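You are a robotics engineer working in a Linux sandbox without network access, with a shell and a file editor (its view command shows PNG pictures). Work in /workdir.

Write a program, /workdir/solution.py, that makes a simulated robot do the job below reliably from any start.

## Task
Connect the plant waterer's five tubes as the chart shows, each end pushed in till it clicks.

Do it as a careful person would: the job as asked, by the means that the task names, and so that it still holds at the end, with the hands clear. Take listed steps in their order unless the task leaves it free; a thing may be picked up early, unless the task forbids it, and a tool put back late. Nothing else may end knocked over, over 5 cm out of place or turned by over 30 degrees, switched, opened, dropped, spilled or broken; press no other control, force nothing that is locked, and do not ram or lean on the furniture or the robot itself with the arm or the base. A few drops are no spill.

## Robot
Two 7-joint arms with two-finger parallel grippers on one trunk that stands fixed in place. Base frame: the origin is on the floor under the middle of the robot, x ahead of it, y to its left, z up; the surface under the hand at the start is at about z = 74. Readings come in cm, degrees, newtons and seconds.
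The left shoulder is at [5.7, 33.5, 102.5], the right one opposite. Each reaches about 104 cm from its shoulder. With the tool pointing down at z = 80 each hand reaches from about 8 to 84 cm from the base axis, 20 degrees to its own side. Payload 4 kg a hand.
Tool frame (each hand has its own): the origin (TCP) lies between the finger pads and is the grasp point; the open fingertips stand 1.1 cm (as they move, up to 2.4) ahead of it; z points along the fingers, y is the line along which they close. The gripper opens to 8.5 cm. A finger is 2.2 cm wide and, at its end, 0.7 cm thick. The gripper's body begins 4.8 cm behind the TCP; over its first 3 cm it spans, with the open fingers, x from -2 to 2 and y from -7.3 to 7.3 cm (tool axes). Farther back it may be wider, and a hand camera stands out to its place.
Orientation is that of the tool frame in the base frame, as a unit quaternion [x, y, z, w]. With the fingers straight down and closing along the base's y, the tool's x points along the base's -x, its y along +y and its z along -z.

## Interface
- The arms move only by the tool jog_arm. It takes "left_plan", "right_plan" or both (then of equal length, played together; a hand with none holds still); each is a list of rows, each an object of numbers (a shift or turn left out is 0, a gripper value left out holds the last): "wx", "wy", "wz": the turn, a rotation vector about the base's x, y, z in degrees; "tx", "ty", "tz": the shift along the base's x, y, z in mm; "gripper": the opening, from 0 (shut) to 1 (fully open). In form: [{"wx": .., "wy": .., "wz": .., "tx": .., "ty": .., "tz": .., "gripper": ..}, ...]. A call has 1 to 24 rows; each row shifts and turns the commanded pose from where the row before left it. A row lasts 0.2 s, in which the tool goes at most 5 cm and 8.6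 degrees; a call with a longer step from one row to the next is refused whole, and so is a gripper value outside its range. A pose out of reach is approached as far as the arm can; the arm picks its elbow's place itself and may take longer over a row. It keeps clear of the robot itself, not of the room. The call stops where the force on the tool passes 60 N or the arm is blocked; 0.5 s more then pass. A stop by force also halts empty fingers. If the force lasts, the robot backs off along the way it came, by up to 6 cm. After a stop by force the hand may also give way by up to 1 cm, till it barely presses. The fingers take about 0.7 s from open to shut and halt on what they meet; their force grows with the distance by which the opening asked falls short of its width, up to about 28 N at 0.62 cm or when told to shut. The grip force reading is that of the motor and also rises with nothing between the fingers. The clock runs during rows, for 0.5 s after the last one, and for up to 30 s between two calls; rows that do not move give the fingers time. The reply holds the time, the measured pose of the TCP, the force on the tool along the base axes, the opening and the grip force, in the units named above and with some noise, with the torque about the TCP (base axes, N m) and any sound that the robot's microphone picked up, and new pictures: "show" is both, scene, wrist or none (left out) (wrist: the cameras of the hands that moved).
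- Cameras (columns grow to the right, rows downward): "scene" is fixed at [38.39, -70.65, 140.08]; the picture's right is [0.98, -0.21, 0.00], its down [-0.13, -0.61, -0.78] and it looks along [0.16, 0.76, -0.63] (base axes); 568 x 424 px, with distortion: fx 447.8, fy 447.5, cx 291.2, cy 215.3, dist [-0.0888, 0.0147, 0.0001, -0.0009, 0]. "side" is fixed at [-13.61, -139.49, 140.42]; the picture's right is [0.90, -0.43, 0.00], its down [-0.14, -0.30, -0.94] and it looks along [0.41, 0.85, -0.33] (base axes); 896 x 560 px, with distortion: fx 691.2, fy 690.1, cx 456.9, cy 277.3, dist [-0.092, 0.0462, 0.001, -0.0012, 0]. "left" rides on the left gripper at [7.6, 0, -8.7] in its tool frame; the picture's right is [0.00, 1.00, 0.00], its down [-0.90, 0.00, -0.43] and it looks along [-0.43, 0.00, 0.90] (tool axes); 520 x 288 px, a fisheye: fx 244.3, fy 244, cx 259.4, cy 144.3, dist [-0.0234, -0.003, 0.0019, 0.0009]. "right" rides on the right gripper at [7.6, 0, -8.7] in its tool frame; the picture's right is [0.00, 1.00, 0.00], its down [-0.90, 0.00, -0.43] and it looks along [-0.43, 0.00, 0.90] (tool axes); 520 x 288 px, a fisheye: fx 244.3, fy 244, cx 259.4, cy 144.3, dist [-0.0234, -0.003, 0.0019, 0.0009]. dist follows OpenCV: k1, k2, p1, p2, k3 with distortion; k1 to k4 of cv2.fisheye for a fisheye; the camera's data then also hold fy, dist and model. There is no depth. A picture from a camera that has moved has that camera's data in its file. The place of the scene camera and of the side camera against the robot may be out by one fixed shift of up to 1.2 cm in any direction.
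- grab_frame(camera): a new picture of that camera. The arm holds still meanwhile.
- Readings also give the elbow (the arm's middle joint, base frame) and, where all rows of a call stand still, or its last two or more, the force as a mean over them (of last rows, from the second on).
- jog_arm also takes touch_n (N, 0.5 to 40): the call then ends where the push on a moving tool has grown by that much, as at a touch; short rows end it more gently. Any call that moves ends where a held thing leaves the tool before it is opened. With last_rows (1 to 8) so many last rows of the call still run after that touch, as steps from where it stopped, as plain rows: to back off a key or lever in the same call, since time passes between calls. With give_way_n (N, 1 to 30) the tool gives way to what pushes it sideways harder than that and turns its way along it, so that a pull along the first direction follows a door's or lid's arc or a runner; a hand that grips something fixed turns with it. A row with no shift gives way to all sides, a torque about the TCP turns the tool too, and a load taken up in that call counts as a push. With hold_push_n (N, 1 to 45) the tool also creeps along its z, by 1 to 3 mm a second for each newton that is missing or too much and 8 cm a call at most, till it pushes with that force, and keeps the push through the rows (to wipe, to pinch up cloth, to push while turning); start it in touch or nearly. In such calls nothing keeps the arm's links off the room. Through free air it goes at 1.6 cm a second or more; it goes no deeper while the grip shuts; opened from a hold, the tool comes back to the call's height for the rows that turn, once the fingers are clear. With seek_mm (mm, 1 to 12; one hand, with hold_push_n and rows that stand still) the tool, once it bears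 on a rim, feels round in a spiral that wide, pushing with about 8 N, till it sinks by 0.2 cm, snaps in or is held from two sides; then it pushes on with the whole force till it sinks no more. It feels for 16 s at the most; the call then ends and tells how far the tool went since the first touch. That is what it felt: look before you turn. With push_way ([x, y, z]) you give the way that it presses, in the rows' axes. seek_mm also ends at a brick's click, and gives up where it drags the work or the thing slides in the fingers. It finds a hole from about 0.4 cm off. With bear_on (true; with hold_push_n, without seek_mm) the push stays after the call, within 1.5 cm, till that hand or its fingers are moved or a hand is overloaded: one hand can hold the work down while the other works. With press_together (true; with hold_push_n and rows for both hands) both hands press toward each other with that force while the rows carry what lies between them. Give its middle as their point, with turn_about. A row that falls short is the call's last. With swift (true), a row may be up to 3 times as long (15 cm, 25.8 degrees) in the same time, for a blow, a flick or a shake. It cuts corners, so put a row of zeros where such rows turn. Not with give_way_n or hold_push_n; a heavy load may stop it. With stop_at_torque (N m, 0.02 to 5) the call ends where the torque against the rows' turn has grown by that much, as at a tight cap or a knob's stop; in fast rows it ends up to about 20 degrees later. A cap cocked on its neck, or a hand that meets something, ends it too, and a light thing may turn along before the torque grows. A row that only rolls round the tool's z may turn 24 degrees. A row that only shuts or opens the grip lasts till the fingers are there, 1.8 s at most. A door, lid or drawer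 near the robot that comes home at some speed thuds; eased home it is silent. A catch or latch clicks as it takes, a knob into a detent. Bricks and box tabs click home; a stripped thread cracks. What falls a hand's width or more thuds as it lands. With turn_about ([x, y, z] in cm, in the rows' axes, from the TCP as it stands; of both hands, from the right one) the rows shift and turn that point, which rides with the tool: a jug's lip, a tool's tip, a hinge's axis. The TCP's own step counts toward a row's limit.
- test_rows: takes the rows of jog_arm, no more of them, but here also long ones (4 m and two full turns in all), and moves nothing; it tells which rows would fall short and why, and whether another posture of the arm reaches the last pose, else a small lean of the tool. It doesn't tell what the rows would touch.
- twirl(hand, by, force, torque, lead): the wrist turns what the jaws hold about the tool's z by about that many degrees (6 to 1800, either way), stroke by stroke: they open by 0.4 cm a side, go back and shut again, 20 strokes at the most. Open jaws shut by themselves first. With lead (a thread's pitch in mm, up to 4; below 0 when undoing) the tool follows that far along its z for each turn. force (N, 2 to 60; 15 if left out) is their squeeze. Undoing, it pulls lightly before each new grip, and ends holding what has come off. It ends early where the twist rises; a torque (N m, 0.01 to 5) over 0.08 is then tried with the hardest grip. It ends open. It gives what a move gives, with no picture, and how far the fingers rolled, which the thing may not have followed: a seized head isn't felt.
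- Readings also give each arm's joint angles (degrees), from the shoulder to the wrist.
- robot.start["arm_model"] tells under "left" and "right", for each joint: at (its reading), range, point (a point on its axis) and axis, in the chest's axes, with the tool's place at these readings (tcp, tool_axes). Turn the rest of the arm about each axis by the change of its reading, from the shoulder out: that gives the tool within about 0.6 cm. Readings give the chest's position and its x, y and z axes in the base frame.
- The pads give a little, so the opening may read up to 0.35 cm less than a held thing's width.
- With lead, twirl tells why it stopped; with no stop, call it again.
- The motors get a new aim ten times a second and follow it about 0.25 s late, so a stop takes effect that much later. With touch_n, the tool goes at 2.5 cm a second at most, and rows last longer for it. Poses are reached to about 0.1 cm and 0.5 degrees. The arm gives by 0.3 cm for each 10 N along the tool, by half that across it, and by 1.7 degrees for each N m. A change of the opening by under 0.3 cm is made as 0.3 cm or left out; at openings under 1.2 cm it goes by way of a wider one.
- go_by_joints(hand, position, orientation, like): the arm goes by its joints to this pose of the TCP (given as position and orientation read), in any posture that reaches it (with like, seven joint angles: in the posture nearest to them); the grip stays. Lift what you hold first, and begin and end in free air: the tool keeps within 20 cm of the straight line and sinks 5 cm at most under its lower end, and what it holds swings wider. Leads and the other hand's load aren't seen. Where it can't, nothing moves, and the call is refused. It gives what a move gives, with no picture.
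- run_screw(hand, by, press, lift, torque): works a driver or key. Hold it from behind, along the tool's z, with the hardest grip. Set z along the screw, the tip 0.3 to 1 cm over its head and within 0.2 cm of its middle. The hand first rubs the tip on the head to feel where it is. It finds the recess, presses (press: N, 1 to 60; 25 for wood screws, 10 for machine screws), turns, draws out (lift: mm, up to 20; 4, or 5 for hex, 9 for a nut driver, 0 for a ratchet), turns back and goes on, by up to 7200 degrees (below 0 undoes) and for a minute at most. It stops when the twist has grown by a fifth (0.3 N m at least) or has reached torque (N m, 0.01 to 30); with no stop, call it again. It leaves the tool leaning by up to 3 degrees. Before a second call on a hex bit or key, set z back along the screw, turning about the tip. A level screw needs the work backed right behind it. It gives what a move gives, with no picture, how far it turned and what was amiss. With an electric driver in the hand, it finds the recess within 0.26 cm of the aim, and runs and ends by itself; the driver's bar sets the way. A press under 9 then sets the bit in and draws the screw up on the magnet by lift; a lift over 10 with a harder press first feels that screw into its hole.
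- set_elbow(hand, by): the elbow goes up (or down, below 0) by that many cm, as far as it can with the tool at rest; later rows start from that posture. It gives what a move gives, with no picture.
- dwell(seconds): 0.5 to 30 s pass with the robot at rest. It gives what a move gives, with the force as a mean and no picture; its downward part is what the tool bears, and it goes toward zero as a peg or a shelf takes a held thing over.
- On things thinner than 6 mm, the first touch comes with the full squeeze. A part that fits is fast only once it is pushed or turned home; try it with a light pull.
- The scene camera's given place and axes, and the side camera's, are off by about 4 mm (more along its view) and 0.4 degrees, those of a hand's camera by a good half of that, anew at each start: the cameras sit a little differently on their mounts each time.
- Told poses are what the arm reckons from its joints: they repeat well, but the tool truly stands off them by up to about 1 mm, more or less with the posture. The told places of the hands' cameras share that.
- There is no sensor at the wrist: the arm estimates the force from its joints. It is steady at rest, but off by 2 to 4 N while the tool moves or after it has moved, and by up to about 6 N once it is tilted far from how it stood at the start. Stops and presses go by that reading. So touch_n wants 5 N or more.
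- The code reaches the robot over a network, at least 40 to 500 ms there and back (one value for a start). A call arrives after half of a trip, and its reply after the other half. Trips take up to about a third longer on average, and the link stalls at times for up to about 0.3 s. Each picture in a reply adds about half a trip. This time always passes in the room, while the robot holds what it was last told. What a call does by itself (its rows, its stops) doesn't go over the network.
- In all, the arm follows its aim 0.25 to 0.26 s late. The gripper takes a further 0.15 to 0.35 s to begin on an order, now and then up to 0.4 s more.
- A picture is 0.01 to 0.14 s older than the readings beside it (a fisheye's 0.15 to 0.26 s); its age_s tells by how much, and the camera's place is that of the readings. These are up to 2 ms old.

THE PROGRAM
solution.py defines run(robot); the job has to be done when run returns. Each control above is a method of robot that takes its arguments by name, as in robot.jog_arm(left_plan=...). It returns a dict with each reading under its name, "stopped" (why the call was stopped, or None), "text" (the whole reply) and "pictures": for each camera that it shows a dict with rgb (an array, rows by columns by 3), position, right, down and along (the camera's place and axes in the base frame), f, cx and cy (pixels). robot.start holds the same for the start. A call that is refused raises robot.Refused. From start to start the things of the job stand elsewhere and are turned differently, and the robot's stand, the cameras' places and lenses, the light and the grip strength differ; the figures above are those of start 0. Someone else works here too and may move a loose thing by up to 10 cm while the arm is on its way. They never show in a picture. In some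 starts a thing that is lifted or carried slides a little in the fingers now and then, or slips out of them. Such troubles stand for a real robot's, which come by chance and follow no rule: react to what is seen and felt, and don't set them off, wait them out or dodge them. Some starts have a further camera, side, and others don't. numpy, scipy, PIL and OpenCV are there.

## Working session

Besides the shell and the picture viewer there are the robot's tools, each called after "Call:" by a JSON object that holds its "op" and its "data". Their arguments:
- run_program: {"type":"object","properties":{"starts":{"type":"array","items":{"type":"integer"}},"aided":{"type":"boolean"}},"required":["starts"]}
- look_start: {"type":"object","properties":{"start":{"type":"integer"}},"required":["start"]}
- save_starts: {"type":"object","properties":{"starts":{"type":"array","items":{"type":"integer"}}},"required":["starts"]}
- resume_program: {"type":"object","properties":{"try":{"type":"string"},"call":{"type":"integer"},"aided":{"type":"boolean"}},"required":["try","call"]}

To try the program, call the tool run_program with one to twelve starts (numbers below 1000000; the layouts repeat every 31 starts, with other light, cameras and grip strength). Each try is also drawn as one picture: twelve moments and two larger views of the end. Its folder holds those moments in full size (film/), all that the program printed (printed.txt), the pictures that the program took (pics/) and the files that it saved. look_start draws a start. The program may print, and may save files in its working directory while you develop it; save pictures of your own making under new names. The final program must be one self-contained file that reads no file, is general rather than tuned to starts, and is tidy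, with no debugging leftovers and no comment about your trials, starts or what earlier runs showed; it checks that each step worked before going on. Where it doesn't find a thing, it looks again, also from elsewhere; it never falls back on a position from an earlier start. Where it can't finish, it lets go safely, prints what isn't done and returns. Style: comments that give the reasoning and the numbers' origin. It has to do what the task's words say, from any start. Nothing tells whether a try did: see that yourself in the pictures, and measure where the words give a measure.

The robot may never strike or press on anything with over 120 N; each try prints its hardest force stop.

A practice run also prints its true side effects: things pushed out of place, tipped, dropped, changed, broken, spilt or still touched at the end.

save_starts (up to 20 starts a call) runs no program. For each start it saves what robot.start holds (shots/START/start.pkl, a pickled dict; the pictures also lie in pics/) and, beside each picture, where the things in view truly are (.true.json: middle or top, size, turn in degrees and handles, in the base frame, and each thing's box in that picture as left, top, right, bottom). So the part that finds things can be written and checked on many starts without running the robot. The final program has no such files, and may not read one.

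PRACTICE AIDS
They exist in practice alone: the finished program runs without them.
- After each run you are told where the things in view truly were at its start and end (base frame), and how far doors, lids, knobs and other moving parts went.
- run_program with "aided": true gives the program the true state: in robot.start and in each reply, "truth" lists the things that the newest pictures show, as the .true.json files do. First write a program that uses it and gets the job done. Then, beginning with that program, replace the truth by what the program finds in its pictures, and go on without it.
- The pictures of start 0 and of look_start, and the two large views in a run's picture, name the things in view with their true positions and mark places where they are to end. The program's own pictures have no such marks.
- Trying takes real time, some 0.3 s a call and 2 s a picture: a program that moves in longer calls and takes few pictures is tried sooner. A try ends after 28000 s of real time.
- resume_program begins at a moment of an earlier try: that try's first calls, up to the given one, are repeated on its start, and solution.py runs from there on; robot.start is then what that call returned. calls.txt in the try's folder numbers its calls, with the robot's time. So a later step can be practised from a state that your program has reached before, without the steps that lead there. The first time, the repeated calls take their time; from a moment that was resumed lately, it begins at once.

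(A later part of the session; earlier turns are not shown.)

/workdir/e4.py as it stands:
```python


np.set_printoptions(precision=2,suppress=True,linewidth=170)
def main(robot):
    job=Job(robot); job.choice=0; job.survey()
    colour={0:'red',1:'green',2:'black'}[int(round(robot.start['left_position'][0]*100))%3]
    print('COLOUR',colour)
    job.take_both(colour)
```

```bash
cd /workdir && ls && wc -l src/* dev.py e4.py && cat src/a_base.py && cat mk.sh dev.py
```

```text
__pycache__
dev.py
e1.py
e2.py
e3.py
e4.py
e5.py
frames.py
lib.py
load.py
mk.sh
montage.py
ortho.py
pics
replay.py
runs
series.py
shots
solution.py
src
start0
t1.py
t10.py
t11.py
t12.py
t2.py
t3.py
t4.py
t5.py
t6.py
t7.py
t8.py
t9.py
tmp
truth.py
   75 src/a_base.py
  390 src/b_vision.py
  216 src/c_motion.py
  131 src/d_task.py
   23 dev.py
    8 e4.py
  843 total
import cv2
import numpy as np
from scipy import ndimage
from scipy.optimize import least_squares
from scipy.spatial import cKDTree
from scipy.spatial.transform import Rotation

X, Y, Z = np.eye(3)
TABLE = 74.0
FULL_OPENING = 8.5
CAMERA = np.array([7.6, 0.0, -8.7])     # a hand's camera in its tool's frame

# A plug, measured in close pictures: a coloured barrel, a steel spigot ahead of it and a grey
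# cone behind it. Its place is the barrel's middle, its axis points to the spigot.
BARREL_R, BARREL_HALF = 0.7, 1.3
SPIGOT, CONE, CONE_R = 0.8, 0.8, 0.5
RIM = 1.22      # the barrel's edges are rounded, so its rims show this far from its middle
TUBE_R = 0.25
# A port is an upright grey boss with a dark mouth. Its place is the middle of its top.
BOSS_R, BOSS_HEIGHT, MOUTH_R = 1.1, 1.2, 0.3

# Shares of red, green and blue in the tubes' colours once the table is balanced to grey.
HUES = {"red": (0.60, 0.215, 0.185), "yellow": (0.487, 0.417, 0.096),
        "blue": (0.157, 0.29, 0.553), "green": (0.235, 0.50, 0.265)}


def unit(v):
    v = np.asarray(v, float)
    return v / np.maximum(np.linalg.norm(v, axis=-1, keepdims=True), 1e-9)


def dist(a, b):
    return float(np.linalg.norm(np.asarray(a) - b))


def turn(axis, degrees):
    return Rotation.from_rotvec(unit(axis) * np.radians(degrees)).as_matrix()


def heading(azimuth):
    """The level unit vector at this azimuth (0 ahead, 90 to the robot's left)."""
    return np.array([np.cos(np.radians(azimuth)), np.sin(np.radians(azimuth)), 0.0])


def azimuth_of(v):
    return float(np.degrees(np.arctan2(v[1], v[0])))


def angle_between(a, b):
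    return float(np.degrees(np.arccos(np.clip(unit(a) @ unit(b), -1, 1))))


def wrap(degrees):
    return (degrees + 180) % 360 - 180


def ramp(x, low, high):
    """0 at low, 1 at high and straight in between; high may be the smaller one."""
    return np.clip((x - low) / (high - low), 0, 1)


def grid(low, high, step):
    """Points that fill a box, as an array of shape (nx, ny, nz, 3)."""
    steps = np.broadcast_to(step, 3)
    axes = [np.arange(a, b + 1e-6, s) for a, b, s in zip(low, high, steps)]
    return np.stack(np.meshgrid(*axes, indexing="ij"), -1)


def directions(middle, spread, step):
    """Unit vectors about step degrees apart that lie within spread degrees of middle."""
    count = int(41253 / step ** 2)                   # a sphere has 41253 square degrees
    k = np.arange(count) + 0.5
    z, a = 1 - 2 * k / count, k * np.pi * (3 - 5 ** 0.5)
    v = np.stack([np.sqrt(1 - z * z) * np.cos(a), np.sqrt(1 - z * z) * np.sin(a), z], -1)
    return v[v @ unit(middle) >= np.cos(np.radians(spread))]
#!/bin/bash
cat src/*.py dev.py "$@" > solution.py; python3 -m py_compile solution.py


import pickle, time as _time, traceback
class Spy:
    def __init__(s, robot):
        s._r=robot; s.start=robot.start; s.Refused=robot.Refused; s.log=[('start',{},robot.start)]; s.truth=robot.start.get('truth',[]); s.t=0
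    def __getattr__(s,n):
        f=getattr(s._r,n)
        def g(**k):
            r=f(**k); s.log.append((n,k,r)); s.truth=r.get('truth',s.truth); s.t=r.get('time_s',s.t)
            snd=[l for l in r['text'].split('\n') if not l.startswith(('left','right','chest','time_s','taken')) or 'seek' in l]
            if n!='test_rows' and (r.get('stopped') or snd): print(f'   [{len(s.log)-1} {s.t}]',n,'stopped:',r.get('stopped'),'|',snd)
            return r
        return g
    def ends(s,col): return [t for t in s.truth if t['name']==col+' tube connector']
    def save(s): pickle.dump(s.log,open('log.pkl','wb'))
def say(tag,*arms):
    for a in arms: print(tag,a.name,a.place,'F',a.force,'w',a.opening,'q',a.joints.round())
def run(robot):
    spy=Spy(robot); t0=_time.time()
    try: main(spy)
    except Exception: print(traceback.format_exc())
    finally: spy.save(); print('real',round(_time.time()-t0),'sim',spy.t,'calls',len(spy.log)-1)
```

```bash
cd /workdir && cat src/b_vision.py
```

```text
# ---------------------------------------------------------------------------- seeing

class View:
    """One picture of a hand's fisheye camera, balanced so that the table is (1, 1, 1)."""

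    def __init__(self, picture, grey=None, shift=0.0):
        self.eye = np.array(picture["position"], float) + shift
        self.axes = np.array([picture[k] for k in ("right", "down", "along")], float)
        self.focal = np.array([picture["f"], picture["fy"]], float)
        self.middle = np.array([picture["cx"], picture["cy"]], float)
        self.lens = np.array(picture["dist"], float)
        self.rgb = picture["rgb"].astype(np.float32)
        # The lens's round rim cuts off the corners, about 255 px from the middle.
        rows, cols = np.indices(self.rgb.shape[:2])
        self.free = (np.hypot(cols - self.middle[0], rows - self.middle[1]) < 250).astype(np.float32)
        self.grey = self.table_colour() if grey is None else grey
        self.rgb /= self.grey.astype(np.float32)
        self.masks = {}

    def table_colour(self):
        """The table fills most of what lies before the robot, so the median is its colour."""
        spots = grid([34, -35, TABLE], [60, 35, TABLE], 1.0).reshape(-1, 3)
        colours = self.at(self.rgb, spots[self.sees(spots)])
        return np.median(colours, axis=0) if len(colours) > 50 else np.median(self.rgb, axis=(0, 1))

    def project(self, points):
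        p = (np.asarray(points, float) - self.eye) @ self.axes.T
        r = np.hypot(p[..., 0], p[..., 1]) + 1e-12
        t = np.arctan2(r, p[..., 2])
        s = t * np.polyval(np.r_[self.lens[::-1], 1], t * t) / r
        return p[..., :2] * s[..., None] * self.focal + self.middle

    def cm_per_pixel(self, point):
        return dist(point, self.eye) / self.focal[0]

    @staticmethod
    def sample(image, pixels):
        """The image's values at pixels of any shape; 0 outside of it."""
        flat = pixels.reshape(-1, 2).astype(np.float32)
        padded = np.zeros((len(flat) // 1024 + 1, 1024, 2), np.float32)
        padded.reshape(-1, 2)[:len(flat)] = np.clip(flat, -9, 9999)
        values = cv2.remap(image, padded, None, cv2.INTER_LINEAR)
        return values.reshape(-1, *image.shape[2:])[:len(flat)].reshape(pixels.shape[:-1] + image.shape[2:])

    def at(self, image, points):
        return self.sample(image, self.project(points))

    def sees(self, points):
        return self.at(self.free, points) > 0.5

    def hide(self, corners):
        """Marks the outline of a convex body, such as a finger, as showing nothing."""
        outline = cv2.convexHull(np.clip(self.project(corners), -2000, 2000).astype(np.int32))
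        cv2.fillConvexPoly(self.free, outline, 0)

    def blurred(self, image, point, cm):
        return cv2.GaussianBlur(image, (0, 0), max(cm / self.cm_per_pixel(point), 0.5))

    def mask(self, colour):
        """How far each pixel has this tube's colour, from 0 to 1."""
        if colour not in self.masks:
            rgb = cv2.GaussianBlur(self.rgb, (0, 0), 0.7)
            # The added 0.06 keeps the grain of dark pixels from passing for colour.
            tint = (rgb + 0.06) / (rgb + 0.06).sum(-1, keepdims=True) - 1 / 3
            depth = np.linalg.norm(tint, axis=-1) + 1e-6
            if colour == "black":
                # A black barrel has 0.2 to 0.5 of the table's brightness.
                mask = ramp(rgb.max(-1), 0.72, 0.48) * ramp(depth, 0.11, 0.06)
            else:
                hue = np.array(HUES[colour]) - 1 / 3
                off = np.degrees(np.arccos(np.clip(tint @ unit(hue) / depth, -1, 1)))
                # The trough's terracotta is only some 13 degrees of hue from the red.
                near, far = (7, 15) if colour == "red" else (14, 26)
                mask = ramp(depth / np.linalg.norm(hue), 0.22, 0.55) * ramp(off, far, near)
            self.masks[colour] = (mask * self.free).astype(np.float32)
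        return self.masks[colour]

    def strength(self, colour):
        """Like mask, but linear in the pixels' values, so that blur doesn't shift its edges."""
        way = -np.ones(3) / 3 if colour == "black" else unit(np.array(HUES[colour]) - 1 / 3)
        return (self.rgb @ way).astype(np.float32)

    def contrast(self, colour):
        """Falls by 1 or more from a tube to what is behind it. For black that is a ratio of 1.6
        in brightness, which also tells it from the tank's dark lid."""
        if colour == "black":
            return -2.1 * np.log(cv2.GaussianBlur(self.rgb, (0, 0), 0.7).max(-1) + 0.05)
        return 1.4 * self.mask(colour)

    def edges(self, image, points, outward, reach, signed):
        """Looks for an edge across each point, up to reach pixels either way.

        Gives the edges' pixels, their normals and their steepness. With signed, only an edge
        counts at which the image falls outward.
        """
        pixels = self.project(points)
        across = unit(np.cross(outward, points - self.eye))
        along = self.project(points + 0.1 * across) - pixels
        normal = unit(along[:, ::-1] * [1, -1])
        normal *= np.sign((normal * (self.project(points + 0.1 * outward) - pixels)).sum(1))[:, None]
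        steps = np.arange(-reach - 1, reach + 1.01, 0.25)
        spots = (pixels[:, None, None] + steps[:, None, None] * normal[:, None, None]
                 + np.array([-1, 0, 1])[:, None] * along[:, None, None])
        slope = -4 * ndimage.gaussian_filter1d(self.sample(image, spots).mean(2), 3, axis=1, order=1)
        slope = np.maximum(slope, 0) if signed else np.linalg.norm(slope, axis=-1)
        peaks = (slope[:, 1:-1] >= slope[:, :-2]) & (slope[:, 1:-1] > slope[:, 2:])
        rating = slope[:, 1:-1] * peaks * np.exp(-(steps[1:-1] / reach) ** 2) * (abs(steps[1:-1]) <= reach)
        k, i = rating.argmax(1) + 1, np.arange(len(points))
        before, top, after = slope[i, k - 1], slope[i, k], slope[i, k + 1]
        shift = steps[k] + 0.125 * np.clip((after - before) / (2 * top - before - after + 1e-9), -1, 1)
        shown = (self.sample(self.free, spots[:, [0, -1], 1]).min(1) > 0.5) & (rating.max(1) > 0)
        return pixels + shift[:, None] * normal, normal, top * shown


def fit_outline(views, images, outline, guess, prior, signed, reaches):
    """Moves a model till its outline lies on the edges of all views.

    outline(view, parameters) gives points and their outward directions; prior(parameters) gives
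    further residuals. Returns the parameters and the share of the outline that met an edge.
    """
    x = np.append(guess, 0.0)       # the last one: by how many pixels blur swells the outline
    for reach in reaches:
        found = [v.edges(im, *outline(v, x[:-1]), reach, signed) for v, im in zip(views, images)]
        steep = np.concatenate([f[2] for f in found])
        weight = np.minimum(steep / max(np.percentile(steep, 60), 0.02), 1)

        def misses(y):
            return np.concatenate([((v.project(outline(v, y[:-1])[0]) - pixels) * normal).sum(1) + y[-1]
                                   for v, (pixels, normal, _) in zip(views, found)])

        for _ in range(2):          # edges are good to about 0.5 px; strays lose their weight
            trust = weight / np.sqrt(1 + (misses(x) / (0.35 * reach)) ** 2) / 0.5
            x = least_squares(lambda y: np.r_[misses(y) * trust, prior(y[:-1]), y[-1] / 0.3], x,
                              diff_step=1e-5, max_nfev=8).x
    return x[:-1], float(np.mean((abs(misses(x)) < 1.0) & (weight > 0.3)))


class Plug:
    """A plug's place and axis, and how well it matched."""

    def __init__(self, place, axis, score=0.0):
        self.place, self.axis, self.score = np.array(place, float), unit(axis), score

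    @property
    def tip(self):
        return self.place + (BARREL_HALF + SPIGOT) * self.axis


def plug_outline(view, place, axis):
    """Points on the edges between a barrel's colour and the rest, and their outward directions."""
    side = unit(np.cross(axis, place - view.eye))
    near = np.cross(axis, side)
    near *= np.sign(near @ (view.eye - place))
    points, outward = [], []
    flanks = [(s, BARREL_R) for s in (-1.0, -0.6, -0.2, 0.2, 0.6, 1.0)]
    # The tube leaves the cone straight, and the longer base makes the axis more exact.
    flanks += [(s, TUBE_R) for s in (-2.4, -2.8, -3.2, -3.6)]
    for s, r in flanks:
        for sign in (1, -1):
            points.append(place + s * axis + sign * r * side)
            outward.append(sign * side)
    # An end that faces away shows its rim's near half. On an end that faces the camera the
    # colour ends at the far half of the rim, and at the near half of the cone's foot.
    for end in (1, -1):
        middle = place + end * RIM * axis
        facing = end * axis @ (view.eye - middle) > 0
        if not facing:
            arcs = [(BARREL_R, 1, t) for t in (-0.5, -0.35, -0.15, 0.15, 0.35, 0.5)]
        elif end == 1:
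            arcs = [(BARREL_R, -1, t) for t in (-0.55, -0.48, -0.4, 0.4, 0.48, 0.55)]
        else:
            arcs = [(CONE_R, 1, t) for t in (-0.3, -0.2, -0.07, 0.07, 0.2, 0.3)]
        for r, half, t in arcs:
            points.append(middle + t * side + half * np.sqrt(r * r - t * t) * near)
            outward.append(end * axis)
    return np.array(points), np.array(outward)


def plug_scores(view, colour, places, axes):
    """How like a plug each place looks with each axis; about 1 for a clean one, 0 for none."""
    ray = unit(places - view.eye)[:, None]
    cos = (ray * axes).sum(-1, keepdims=True)
    along, sin = unit(axes - cos * ray), np.sqrt(1 - cos ** 2)
    # Where the barrel's colour ends in the picture, ahead and behind, and where the tube's begins.
    front = BARREL_HALF * sin + 0.8 * BARREL_R * abs(cos)
    back = -BARREL_HALF * sin + CONE_R * cos
    tube = -(BARREL_HALF + CONE) * sin - 0.3
    pixels = view.project(places)[:, None]
    slopes = np.stack([view.project(places + 0.1 * e) - pixels[:, 0] for e in (X, Y, Z)], 1) * 10
    along, side = along @ slopes, np.cross(ray, along) @ slopes
    mask, contrast = view.mask(colour), view.contrast(colour)

    def at(image, s, t):
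        return view.sample(image, pixels + s * along + t * side)

    # Each pair is a spot on the plug or its tube and one just off it.
    pairs = [((k * sin, 0.45 * t), (k * sin, 0.98 * t)) for k in (-0.9, 0, 0.9) for t in (1, -1)]
    pairs += [((front - 0.35, 0.3 * t), (front + 0.35, 0.5 * t)) for t in (1, -1)]
    pairs += [((back + 0.35, 0.2 * t), (back - 0.35, 0.2 * t)) for t in (1, -1)]
    pairs += [((tube - k, 0), (tube - k, 0.6 * t)) for k in (0.1, 1.0) for t in (1, -1)]
    edges = np.mean([np.clip(at(contrast, *on) - at(contrast, *off), -1, 1) for on, off in pairs], axis=0)
    inside = np.mean([at(mask, k * sin, 0) for k in (-0.5, 0.2, 0.9)], axis=0)
    return edges - 0.5 * (1 - inside)


def refine_plug(views, colour, plug, slack=(0.6, 0.6, 0.6), lean=0.3, frame=np.eye(3)):
    """Fits a plug to the edges. slack (cm, along frame's columns) and lean (rad) say how far
    off the given plug may be."""
    def outline(view, x):
        return plug_outline(view, x[:3], unit(x[3:]))

    def prior(x):
        return np.r_[(x[:3] - plug.place) @ frame / slack, (x[3:] - plug.axis) / lean]

    first = max(2.5, 0.3 / views[0].cm_per_pixel(plug.place))
    x, share = fit_outline(views, [v.strength(colour) for v in views], outline,
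                           np.r_[plug.place, plug.axis], prior, True, (first, 2.5, 1.8))
    return Plug(x[:3], x[3:], share)


def find_plugs(views, colour, places, axes, most=2):
    """The plugs of this colour among the places and axes on offer, the likeliest first."""
    places = places.reshape(-1, 3)
    middle = places.mean(0)
    # Blurred by half a barrel's radius, a barrel stays over 0.6 and a tube falls under it.
    thick = np.array([v.at(v.blurred(v.mask(colour), middle, 0.35), places) for v in views])
    broad = np.array([v.at(v.blurred(v.mask(colour), middle, 1.5), places) for v in views])
    rating = np.where(thick.min(0) > 0.5, (thick - broad).mean(0), 0)
    best = np.argsort(-rating)[:max(60000 // len(axes), 300)]
    places = places[best[rating[best] > 0.1]]
    if not len(places):
        return []
    scores = np.mean([plug_scores(v, colour, places, axes) for v in views], axis=0)
    plugs = []
    while len(plugs) < most and scores.max() > 0.42:
        i, k = np.unravel_index(scores.argmax(), scores.shape)
        plugs.append(Plug(places[i], axes[k], float(scores[i, k])))
        # Another plug may touch this one, but can't overlap it.
        off = places - places[i]
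        lengthwise = off @ axes[k]
        scores[(abs(lengthwise) < 2.4) & (np.linalg.norm(off - lengthwise[:, None] * axes[k], axis=1) < 1.25)] = 0
    return plugs


def pad_outline():
    """Points on the edges of the fully open pads, in the tool's frame, and the way in which the
    picture gets lighter across them. Each pad is a grey plate with a dark facing; the sizes are
    means over many pictures."""
    y, tip, foot, half = FULL_OPENING / 2, 1.1, -2.43, 0.975
    edges = (([half, y, tip], [half, y + 0.6, tip], Z, 4), ([half, y, tip], [-half, y, tip], -Y, 6),
             ([-half, y, tip], [-half, y, foot], -Y, 8), ([half, y + 0.28, tip], [half, y + 0.28, foot], Y, 8),
             ([half, y + 0.28, foot], [half, y + 0.75, foot], Z, 3))
    points, lighter = [], []
    for start, end, way, count in edges:
        for t in np.linspace(0.2, 0.8, count):
            point = start + t * np.subtract(end, start)
            across = unit(np.cross(np.subtract(end, start), point - CAMERA))
            for mirror in ([1, 1, 1], [1, -1, 1]):
                points.append(point * mirror)
                lighter.append(across * np.sign(across @ way) * mirror)
    return np.array(points), np.array(lighter)


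def find_mount(views, poses):
    """How far a hand's camera sits off its told place, in the tool's frame, going by where the
    open pads appear. The error is often 3 mm, which is too much for a grip on a plug."""
    points, lighter = pad_outline()
    images = [-np.log(view.rgb.mean(-1) + 0.15) for view in views]
    poses = dict(zip(views, poses))

    def outline(view, shift):
        place, axes = poses[view]
        return place + (points - shift) @ axes.T, lighter @ axes.T

    shifts, scores = grid([-0.8] * 3, [0.8] * 3, 0.1).reshape(-1, 3), 0
    for view, image in zip(views, images):
        spots, ways = outline(view, shifts[:, None])
        steps = view.at(image, spots - 0.1 * ways) - view.at(image, spots + 0.1 * ways)
        scores = scores + np.clip(steps, -0.3, 0.3).mean(1)
    return fit_outline(views, images, outline, shifts[scores.argmax()], lambda x: x / 0.3, True, (3, 2, 1.5))


def port_outline(view, place):
    """Points on a port's rim and mouth, and their outward directions."""
    angles = np.radians(np.r_[np.arange(0, 360, 15), np.arange(0, 360, 30)])
    outward = np.stack([np.cos(angles), np.sin(angles), 0 * angles], -1)
    return place + outward * np.r_[[BOSS_R] * 24, [MOUTH_R] * 12][:, None], outward


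def find_port(views, guess, within, slack=0.25):
    """A port's place within so many cm of the guess, and the share of its outline that shows.
    slack (cm) is how far off the guess's height may be."""
    places = grid(guess - [within, within, 0], guess + [within, within, 0], 0.07).reshape(-1, 3)
    scores = 0
    for view in views:
        ring, outward = port_outline(view, np.zeros(3))
        # The foot of the boss and its flanks tell the top's rim from the foot's.
        toward = unit((view.eye - guess) * [1, 1, 0])
        front = np.flatnonzero(outward[:24] @ toward > 0.2)[::2]
        flanks = np.cross(Z, toward) * np.array([[1], [-1], [1], [-1]])
        ring = np.r_[ring, ring[front] - BOSS_HEIGHT * Z, BOSS_R * flanks - np.outer([0.4, 0.4, 0.8, 0.8], Z)]
        outward = np.r_[outward, outward[front], flanks]
        along = view.project(guess + ring + 0.1 * np.cross(outward, Z)) - view.project(guess + ring)
        normal = unit(along[:, ::-1] * [1, -1])
        light = view.blurred(np.sqrt(view.rgb[..., 2].copy()), guess, 0.07)
        slopes = np.dstack([cv2.Sobel(light, -1, 1, 0), cv2.Sobel(light, -1, 0, 1)]) / 8
        across = abs((view.at(slopes, places[:, None] + ring) * normal).sum(-1))
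        # Steepness per cm, capped so that one strong edge can't outweigh a whole faint ring.
        scores = scores + np.minimum(across / view.cm_per_pixel(guess), 0.3).mean(1)
    coarse = places[scores.argmax()]

    def prior(x):
        return (x - coarse) / [1.0, 1.0, slack]

    return fit_outline(views, [v.rgb for v in views], port_outline, coarse, prior, False, (2.5, 2.0, 1.5))


class Part:
    """The pump, the trough or the tank: how it looks from above, and where it stands.

    Its own axes are u (away from the robot) and v (to the left), from the middle of its ports.
    """

    def __init__(self, ports, top, face, body, shade, marks):
        self.ports = ports          # each port's v
        self.top = top              # height of the ports' tops
        self.face = face            # height of the face they stand on
        self.body = body            # least u, greatest u and half the length along v
        self.shade = shade          # brightness of the face, and of the ports
        self.marks = marks          # patches on the face: u, v, half sizes, brightness
        self.place, self.yaw = None, 0.0

    def to_room(self, points):
        return np.asarray(points, float) @ turn(Z, self.yaw).T + self.place * [1, 1, 0]

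    def port(self, name):
        return self.to_room([0, self.ports[name], self.top])

    def template(self, yaw, step):
        """The part from above, how much each spot of that counts, and the picture's half size.
        The walls hide the table beside the face, so the rim counts little."""
        u0, u1, half = self.body
        size = step * np.ceil(np.array([max(-u0, u1) + 1.5, half + 1.5, 0]) / step)
        u, v, _ = np.moveaxis(grid(-size, size, step)[:, :, 0] @ turn(Z, yaw), -1, 0)
        outside = np.maximum(np.maximum(u0 - u, u - u1), abs(v) - half)
        image = np.where(outside < 0, self.shade[0], 1.0)
        for mu, mv, du, dv, shade in self.marks:
            image[(abs(u - mu) < du) & (abs(v - mv) < dv)] = shade
        weight = np.select([outside < 0, outside < 1.5], [1, 0.25], 0)
        for pv in self.ports.values():
            image[np.hypot(u, v - pv) < BOSS_R] = self.shade[1]
            weight[np.hypot(u, v - pv) < 2 * BOSS_R] = 3
        return cv2.GaussianBlur(image.astype(np.float32), (0, 0), 1.0), weight.astype(np.float32), size

    def match(self, views, low, high, yaws=range(-45, 46, 3)):
        """The best correlation of the template with a map of the face's plane, between two
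        corners: score, place and yaw. What the fingers hide is left out."""
        step, best = 0.3, (0.0, None, 0.0)
        height = (self.top + self.face) / 2
        margin = np.array([8.7, self.body[2] + 1.8, 0])
        spots = grid([*low, height] - margin, [*high, height] + margin, step)[:, :, 0]
        for view in views:
            seen = view.sees(spots).astype(np.float32)
            image = np.minimum(view.at(view.rgb[..., 2].copy(), spots), 1.7)
            for yaw in yaws:
                template, weight, size = self.template(yaw, step)
                n, a, b, aa, bb, ab = (cv2.matchTemplate(seen * image ** p, weight * template ** q, cv2.TM_CCORR)
                                       for p, q in ((0, 0), (1, 0), (0, 1), (2, 0), (0, 2), (1, 1)))
                n = np.maximum(n, 1)
                spread = np.maximum(aa - a * a / n, 0.003 * n) * np.maximum(bb - b * b / n, 0.003 * n)
                scores = (ab - a * b / n) / np.sqrt(spread) * ramp(n / weight.sum(), 0.2, 0.85)
                i, k = np.unravel_index(scores.argmax(), scores.shape)
                if scores[i, k] > best[0]:
                    best = (float(scores[i, k]), spots[i, k] + size, float(yaw))
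        return best


def make_parts():
    """Sizes as measured in rectified close pictures; brightness is that against the table."""
    pump = dict(zip(("IN", "1", "2", "3", "4"), 3.82 * np.array([2, 1, 0, -1, -2])))
    trough = dict(zip(("PARSLEY", "ROCKET", "OREGANO", "CHARD"), 8.25 * np.array([1.5, 0.5, -0.5, -1.5])))
    return {
        "pump": Part(pump, 79.6, 78.4, (-5.3, 2.6, 10.0), (1.6, 0.9),
                     [(-3.0, v, 0.8, 0.5, 1.1) for v in pump.values()]),
        "trough": Part(trough, 81.8, 80.6, (-4.3, 6.8, 17.0), (0.25, 1.3),
                       [(-2.9, v, 1.1, 3.5, 1.4) for v in trough.values()]),
        "tank": Part({"TANK": 0.0}, 85.2, 84.0, (-5.7, 4.6, 5.7), (0.45, 1.3), [(-3.2, 0, 0.7, 2.4, 0.9)]),
    }
```

```bash
cd /workdir && cat src/c_motion.py src/d_task.py e4.py
```

```text
# ---------------------------------------------------------------------------- moving

DOWN = np.diag([-1.0, 1.0, -1.0])   # fingers down, camera toward the robot


def tool_axes(camera_azimuth, tilt=0.0, lean_azimuth=None):
    """The hand with its camera toward one azimuth, leaning by tilt toward that or another one."""
    lean = camera_azimuth if lean_azimuth is None else lean_azimuth
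    return turn(heading(lean + 90), tilt) @ turn(Z, camera_azimuth - 180) @ DOWN


def lean_and_spin(axes):
    """Splits an orientation into a lean (a level rotation vector) and the camera's azimuth."""
    up = -axes[:, 2]
    lean = unit(np.cross(Z, up)) * np.arccos(np.clip(up[2], -1, 1))
    return lean, azimuth_of(Rotation.from_rotvec(-lean).apply(axes[:, 0]))


def finger_bodies(opening):
    """Corners of boxes that hold the fingers and their links, in the tool's frame."""
    tip, half = 2.4 - 1.3 * (opening / FULL_OPENING) ** 2, opening / 2
    # Each end of a box: its z, its half width along x, and from where to where it spans y.
    finger = ((tip, 1.15, half, half + 0.8), (tip - 3.8, 1.4, half, half + 1.5))
    links = ((tip - 3.8, 1.9, half, half + 3.3), (-8.0, 3.0, min(half, 1.0), 7.5))
    return [np.array([[x * width, sign * y, z] for z, width, *span in body for x in (-1, 1) for y in span])
            for body in (finger, links) for sign in (1, -1)]


class Leg:
    """A stretch of a hand's way: straight, with lean and spin changing evenly."""

    def __init__(self, start, end, extra_spin=0):
        self.start, self.end = start, end
        self.lean, self.spin = lean_and_spin(start[1])
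        lean, spin = lean_and_spin(end[1])
        self.more_lean, self.more_spin = lean - self.lean, wrap(spin - self.spin) + extra_spin
        self.length = dist(start[0], end[0])
        self.angle = np.hypot(np.degrees(np.linalg.norm(self.more_lean)), self.more_spin)

    def pose(self, share):
        lean = Rotation.from_rotvec(self.lean + share * self.more_lean).as_matrix()
        return (self.start[0] + share * (self.end[0] - self.start[0]),
                lean @ tool_axes(self.spin + share * self.more_spin))

    def rows(self, shares):
        poses = [self.pose(s) for s in shares]
        steps = [np.r_[10 * (b[0] - a[0]), Rotation.from_matrix(b[1] @ a[1].T).as_rotvec(degrees=True)]
                 for a, b in zip(poses, poses[1:])]
        return [dict(zip(("tx", "ty", "tz", "wx", "wy", "wz"), map(float, s))) for s in steps]


class Arm:
    """One arm: its last readings, and a model of how its joints will move."""

    def __init__(self, name, start):
        self.name, self.side = name, 1 if name == "left" else -1
        model = start["arm_model"][name]
        chest, origin = np.array(start["chest axes"]).T, np.array(start["chest position"])
        self.zero, self.limit = np.array(model["at"]), np.array(model["range"])
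        self.points = np.array(model["point"]) @ chest.T + origin
        self.hinges = unit(np.array(model["axis"]) @ chest.T)
        self.tool = chest @ model["tcp"] + origin, chest @ np.array(model["tool_axes"]).T
        self.read(start)
        self.grey = None            # the table's colour to its camera
        self.mount = np.zeros(3)    # how far that camera sits off its told place
        self.held = None            # the plug between its fingers, in the tool's frame

    def read(self, reply):
        self.place = np.array(reply[self.name + "_position"], float)
        self.axes = Rotation.from_quat(reply[self.name + "_orientation"]).as_matrix()
        self.joints = np.array(reply[self.name + "_joint angles"], float)
        self.force = np.array(reply.get(self.name + "_mean force", reply[self.name + "_contact_force"]))
        self.opening = reply[self.name + "_width"]

    @property
    def pose(self):
        return self.place, self.axes

    def forward(self, joints):
        """The tool's place and axes, and each joint's point and axis."""
        turns = Rotation.from_rotvec(self.hinges * np.radians(joints - self.zero)[:, None]).as_matrix()
        axes, shift, points, hinges = np.eye(3), np.zeros(3), [], []
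        for point, hinge, own in zip(self.points, self.hinges, turns):
            points.append(axes @ point + shift)
            hinges.append(axes @ hinge)
            shift, axes = shift + axes @ (point - own @ point), axes @ own
        return axes @ self.tool[0] + shift, axes @ self.tool[1], np.array(points), np.array(hinges)

    def follow(self, leg):
        """The joints after a leg, and the strain on it: how far the tool misses (cm) and a
        twentieth of the degrees by which joints want to pass their stops.

        Like the robot, it takes the least joint motion and holds a joint at its stop.
        """
        count, joints, worst, excess = int(max(leg.length / 4, leg.angle / 10)) + 1, self.joints, 0.0, 0.0
        for k in range(1, count + 1):
            goal, goal_axes = leg.pose(k / count)
            for attempt in range(4):
                place, axes, points, hinges = self.forward(joints)
                miss = np.r_[(goal - place) / 20, Rotation.from_matrix(goal_axes @ axes.T).as_rotvec()]
                if attempt == 3 or np.linalg.norm(miss) < 0.003:
                    break
                slopes = np.r_[np.cross(hinges, place - points).T / 20, hinges.T]
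                for _ in range(2):
                    step = np.degrees(slopes.T @ np.linalg.solve(slopes @ slopes.T + 1e-3 * np.eye(6), miss))
                    moved = np.clip(joints + step, self.limit[:, 0] + 1, self.limit[:, 1] - 1)
                    excess += abs(joints + step - moved).sum()
                    slopes = slopes * (moved == joints + step)
                joints = moved
            worst = max(worst, 20 * np.linalg.norm(miss))
        return joints, worst + excess / 20

    def leg_to(self, pose, may_unwind=True):
        """The leg to a pose. The last joint can't pass its stop, so the hand may have to spin
        the long way round."""
        leg = Leg(self.pose, pose)
        if may_unwind:
            strain = self.follow(leg)[1]
            if strain > 0.8:
                other = Leg(self.pose, pose, -360 * np.sign(leg.more_spin))
                if self.follow(other)[1] + 0.5 < strain:
                    return other
        return leg

    def elbow_out(self, joints):
        """How far the elbow stands to the arm's own side of the upright plane through shoulder
        and wrist."""
        points = self.forward(joints)[2]
        return self.side * (points[3] - points[1]) @ unit(np.cross(Z, points[5] - points[1]))

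    def posture(self, pose):
        """Joints for a pose with the elbow up and 8 cm outward, where the arms keep apart."""
        def misses(joints):
            place, axes = self.forward(joints)[:2]
            return np.r_[place - pose[0], 20 * Rotation.from_matrix(axes @ pose[1].T).as_rotvec(),
                         0.05 * (self.elbow_out(joints) - 8)]

        bounds = self.limit[:, 0] + 4, self.limit[:, 1] - 4
        fits = [least_squares(misses, [0, 35, -30, 85, 10, 70, last], bounds=bounds, max_nfev=40)
                for last in (-120, 0, 120)]
        return min(fits, key=lambda fit: fit.cost + 1e-7 * np.sum(fit.x[:3] ** 2)).x

    def to_room(self, plug):
        return Plug(self.place + self.axes @ plug.place, self.axes @ plug.axis, plug.score)

    def to_tool(self, plug):
        return Plug((plug.place - self.place) @ self.axes, plug.axis @ self.axes, plug.score)


class Mishap(Exception):
    """A step didn't work out; the text says how."""


class Rig:
    """The robot with both arms and their cameras."""

    def __init__(self, robot):
        self.robot = robot
        self.arms = self.left, self.right = Arm("left", robot.start), Arm("right", robot.start)

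    def other(self, arm):
        return self.right if arm is self.left else self.left

    def call(self, control, **arguments):
        reply = getattr(self.robot, control)(**arguments)
        for arm in self.arms:
            arm.read(reply)
        return reply

    def jog(self, plans, **options):
        return self.call("jog_arm", **{arm.name + "_plan": rows for arm, rows in plans.items()}, **options)

    def move(self, goals, speed=4.5, opening=None, may_unwind=True, **options):
        """Takes hands to poses together. speed is in cm a row; the first and last rows are shorter."""
        legs = {arm: arm.leg_to(pose, may_unwind) for arm, pose in goals.items()}
        # The robot takes 8.6 degrees a row at most.
        need = max(max(leg.length / speed, leg.angle / min(8.2, 3 * speed)) for leg in legs.values())
        sizes = np.r_[0.5, np.ones(max(int(np.ceil(need - 1)), 0)), 0.5]
        shares = np.r_[0, np.cumsum(sizes) / sizes.sum()]
        plans = {arm: leg.rows(shares) for arm, leg in legs.items()}
        for arm, width in (opening or {}).items():
            plans[arm][0]["gripper"] = width / FULL_OPENING
        for k in range(0, len(sizes), 24):
            reply = self.jog({arm: rows[k:k + 24] for arm, rows in plans.items()}, **options)
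            if reply["stopped"]:
                break
        return reply

    def travel(self, arm, pose, opening):
        """Takes an empty hand through free air, and mends the arm's posture if that has drifted."""
        joints, strain = arm.follow(arm.leg_to(pose))
        if strain > 0.8 or abs(arm.elbow_out(joints) - 8) > 5 or joints[1] < 0:
            try:
                self.call("go_by_joints", hand=arm.name, position=pose[0].tolist(),
                          orientation=Rotation.from_matrix(pose[1]).as_quat().tolist(),
                          like=arm.posture(pose).tolist())
            except self.robot.Refused as e:
                print('refused',e)
        self.move({arm: pose}, opening={arm: opening})

    def grip(self, arm, width):
        return self.jog({arm: [{"gripper": width / FULL_OPENING}]})

    def wait(self, seconds):
        return self.call("dwell", seconds=seconds)

    def bare_look(self, arm):
        return View(self.robot.grab_frame(camera=arm.name)["pictures"][arm.name], arm.grey, arm.axes @ arm.mount)

    def look(self, arm):
        view = self.bare_look(arm)
        for corners in finger_bodies(arm.opening):
            view.hide(arm.place + corners @ arm.axes.T)
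        return view


# ---------------------------------------------------------------------------- the job

# The chart: each tube's port on the pump, and the part and port at its far end.
CHART = {"red": ("1", "trough", "ROCKET"), "yellow": ("2", "trough", "PARSLEY"),
         "green": ("4", "trough", "OREGANO"), "blue": ("3", "trough", "CHARD"),
         "black": ("IN", "tank", "TANK")}

SLANT = 30.0
HOLD = np.array([0.15, 0.0, 1.9])


def slant_pose(plug, azimuth):
    out = unit(heading(azimuth) - heading(azimuth) @ plug.axis * plug.axis)
    cos, sin = np.cos(np.radians(SLANT)), np.sin(np.radians(SLANT))
    x, z = sin * plug.axis + cos * out, cos * plug.axis - sin * out
    axes = np.column_stack([x, np.cross(z, x), z])
    return plug.place - axes @ HOLD, axes


def shifted(pose, offset):
    """The pose moved along its own axes."""
    return pose[0] + pose[1] @ offset, pose[1]


class Job(Rig):
    def __init__(self, robot):
        super().__init__(robot)
        self.parts = make_parts()

    def survey(self):
        views = []
        for arm in self.arms:
            self.travel(arm, (np.array([38, 16 * arm.side, 109.0]), tool_axes(180)), 2.6)
        for tilt in (0, 22):
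            self.move({arm: (np.array([38, 16 * arm.side, 109.0]), tool_axes(180, tilt)) for arm in self.arms})
            for arm in self.arms:
                views.append(self.look(arm))
                self.grey.setdefault(arm.name, views[-1].grey)
        pump = self.parts["pump"]
        score, pump.place, pump.yaw = pump.match(views, (25, -25), (65, 25))
        print('pump', score, pump.place, pump.yaw)
        for name, low, high in (("trough", (5, -16), (24, 8)), ("tank", (3, 10), (27, 36))):
            part = self.parts[name]
            score, part.place, part.yaw = part.match(views, pump.place[:2] + low, pump.place[:2] + high)
            print(name, score, part.place, part.yaw)

    def look_over(self, arm):
        middle = self.parts["pump"].place * [1, 1, 0] + [0, 20 * arm.side, TABLE + BARREL_R]
        self.travel(arm, (middle + [-9, 0, 28], tool_axes(180)), FULL_OPENING)
        return self.look(arm), middle

    def pick_up(self, arm, colour):
        view, middle = self.look_over(arm)
        level = np.array([heading(a) for a in range(0, 360, 10)])
        plugs = find_plugs([view], colour, grid(middle - [20, 14, 0], middle + [18, 14, 0], 0.15), level)
        print('lying', [(p.place, azimuth_of(p.axis), p.score) for p in plugs])
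        plug = plugs[self.choice]
        pose = plug.place + 2.0 * Z, tool_axes(azimuth_of(-plug.axis))
        views = []
        for side in (2.5, -2.5):
            self.move({arm: shifted(pose, [0, side, -8])}, opening={arm: 2.8})
            views.append(self.look(arm))
        plug = find_plugs(views, colour, grid(plug.place - [1.5, 1.5, 0.4], plug.place + [1.5, 1.5, 1.6], 0.15),
                          directions(plug.axis, 30, 8), 1)[0]
        plug = refine_plug(views, colour, plug)
        print('near', plug.place, plug.axis, plug.score, self.robot.ends(colour))
        pose = np.r_[plug.place[:2], max(plug.place[2] - 0.3, TABLE + BARREL_R) + 2.0], tool_axes(azimuth_of(-plug.axis))
        self.move({arm: shifted(pose, [0, 0, -2.5])})
        self.move({arm: pose}, speed=0.5, touch_n=12)
        self.grip(arm, 0)
        say('picked', arm)
        self.move({arm: shifted(pose, [0, 0, -27])}, speed=3)

    def take_hanging(self, arm, colour, guess, azimuth):
        axes, views = tool_axes(azimuth, 30), []
        for side in (6, -6):
            self.move({arm: shifted((guess, axes), [1.5, side, -11])}, opening={arm: FULL_OPENING})
            views.append(self.look(arm))
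        say('viewed', *self.arms)
        plug = find_plugs(views, colour, grid(guess - 8, guess + 8, 0.3), directions(-Z, 55, 10), 1)[0]
        print('hanging', guess, plug.place, plug.axis, plug.score, [t['centre'] for t in self.robot.ends(colour)])
        plug = refine_plug(views, colour, plug)
        print('refined', plug.place, plug.axis, plug.score)
        pose, views = slant_pose(plug, azimuth), []
        for side in (2.5, -2.5):
            self.move({arm: shifted(pose, [0, side, -6])})
            views.append(self.look(arm))
        plug = refine_plug(views, colour, plug)
        print('close  ', plug.place, plug.axis, plug.score, [t['centre'] for t in self.robot.ends(colour)])
        pose = slant_pose(plug, azimuth)
        self.move({arm: shifted(pose, [0, 0, -5])}, opening={arm: 4.0})
        self.move({arm: pose}, speed=1.5)
        again = refine_plug([self.look(arm)], colour, plug, (0.2, 0.2, 0.2), 0.05)
        print('between', again.place, again.axis, again.score)
        self.grip(arm, 0)
        say('took', *self.arms)
        held = arm.to_tool(plug)
        arm.held = Plug(held.place * [1, 0, 1], held.axis * [1, 0, 1])
        seen = arm.to_tool(refine_plug([self.look(arm)], colour, arm.to_room(arm.held), (0.2, 0.2, 0.2), 0.05))
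        print('held', arm.held.place, arm.held.axis, 'seen', seen.place, seen.axis, seen.score,
              [((t['centre'] - arm.place) @ arm.axes) for t in self.robot.ends(colour)])
        arm.held = seen

    def take_both(self, colour):
        near = self.right if colour in ("red", "yellow", "black") else self.left
        far = self.other(near)
        picker = far if colour == "black" else near
        taker = self.other(picker)
        pump = self.parts["pump"].place
        spot = np.array([min(pump[0] - 3, 47), np.clip(pump[1] + 16 * picker.side, -8, 8), 97])
        first = {near: 180 - 15 * near.side, far: 80 * far.side}
        back = {near: 100 * near.side, far: 55 * far.side}
        self.travel(taker, (np.array([spot[0] - 5, 22 * taker.side, 110]), tool_axes(first[taker], 20)), FULL_OPENING)
        self.pick_up(picker, colour)
        pose = spot + 10.5 * heading(back[picker]) + 18 * Z, tool_axes(back[picker] + 180, 30, back[picker])
        self.move({picker: pose}, speed=3)
        self.take_hanging(taker, colour, spot, first[taker])
        # second
        home = {near: 180 - 15 * near.side, far: 45 * far.side}
        up = spot + 10 * heading(home[taker]) + 13 * Z, tool_axes(home[taker], -10)
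        down = spot - 8 * heading(home[taker]) * [0.3, 1, 0] + 8 * Z, picker.axes
        self.move({taker: up, picker: (spot + 9 * heading(back[picker]) + 8 * Z, picker.axes)}, speed=2, may_unwind=False)
        say('swap', *self.arms)
        self.look(taker); self.look(picker)
        self.grip(picker, FULL_OPENING)
        self.move({picker: shifted(picker.pose, [0, 0, -10])})
        self.look(taker)
        self.take_hanging(picker, colour, spot, home[picker])
        return near, far


np.set_printoptions(precision=2,suppress=True,linewidth=170)
def main(robot):
    job=Job(robot); job.choice=0; job.survey()
    colour={0:'red',1:'green',2:'black'}[int(round(robot.start['left_position'][0]*100))%3]
    print('COLOUR',colour)
    job.take_both(colour)
```

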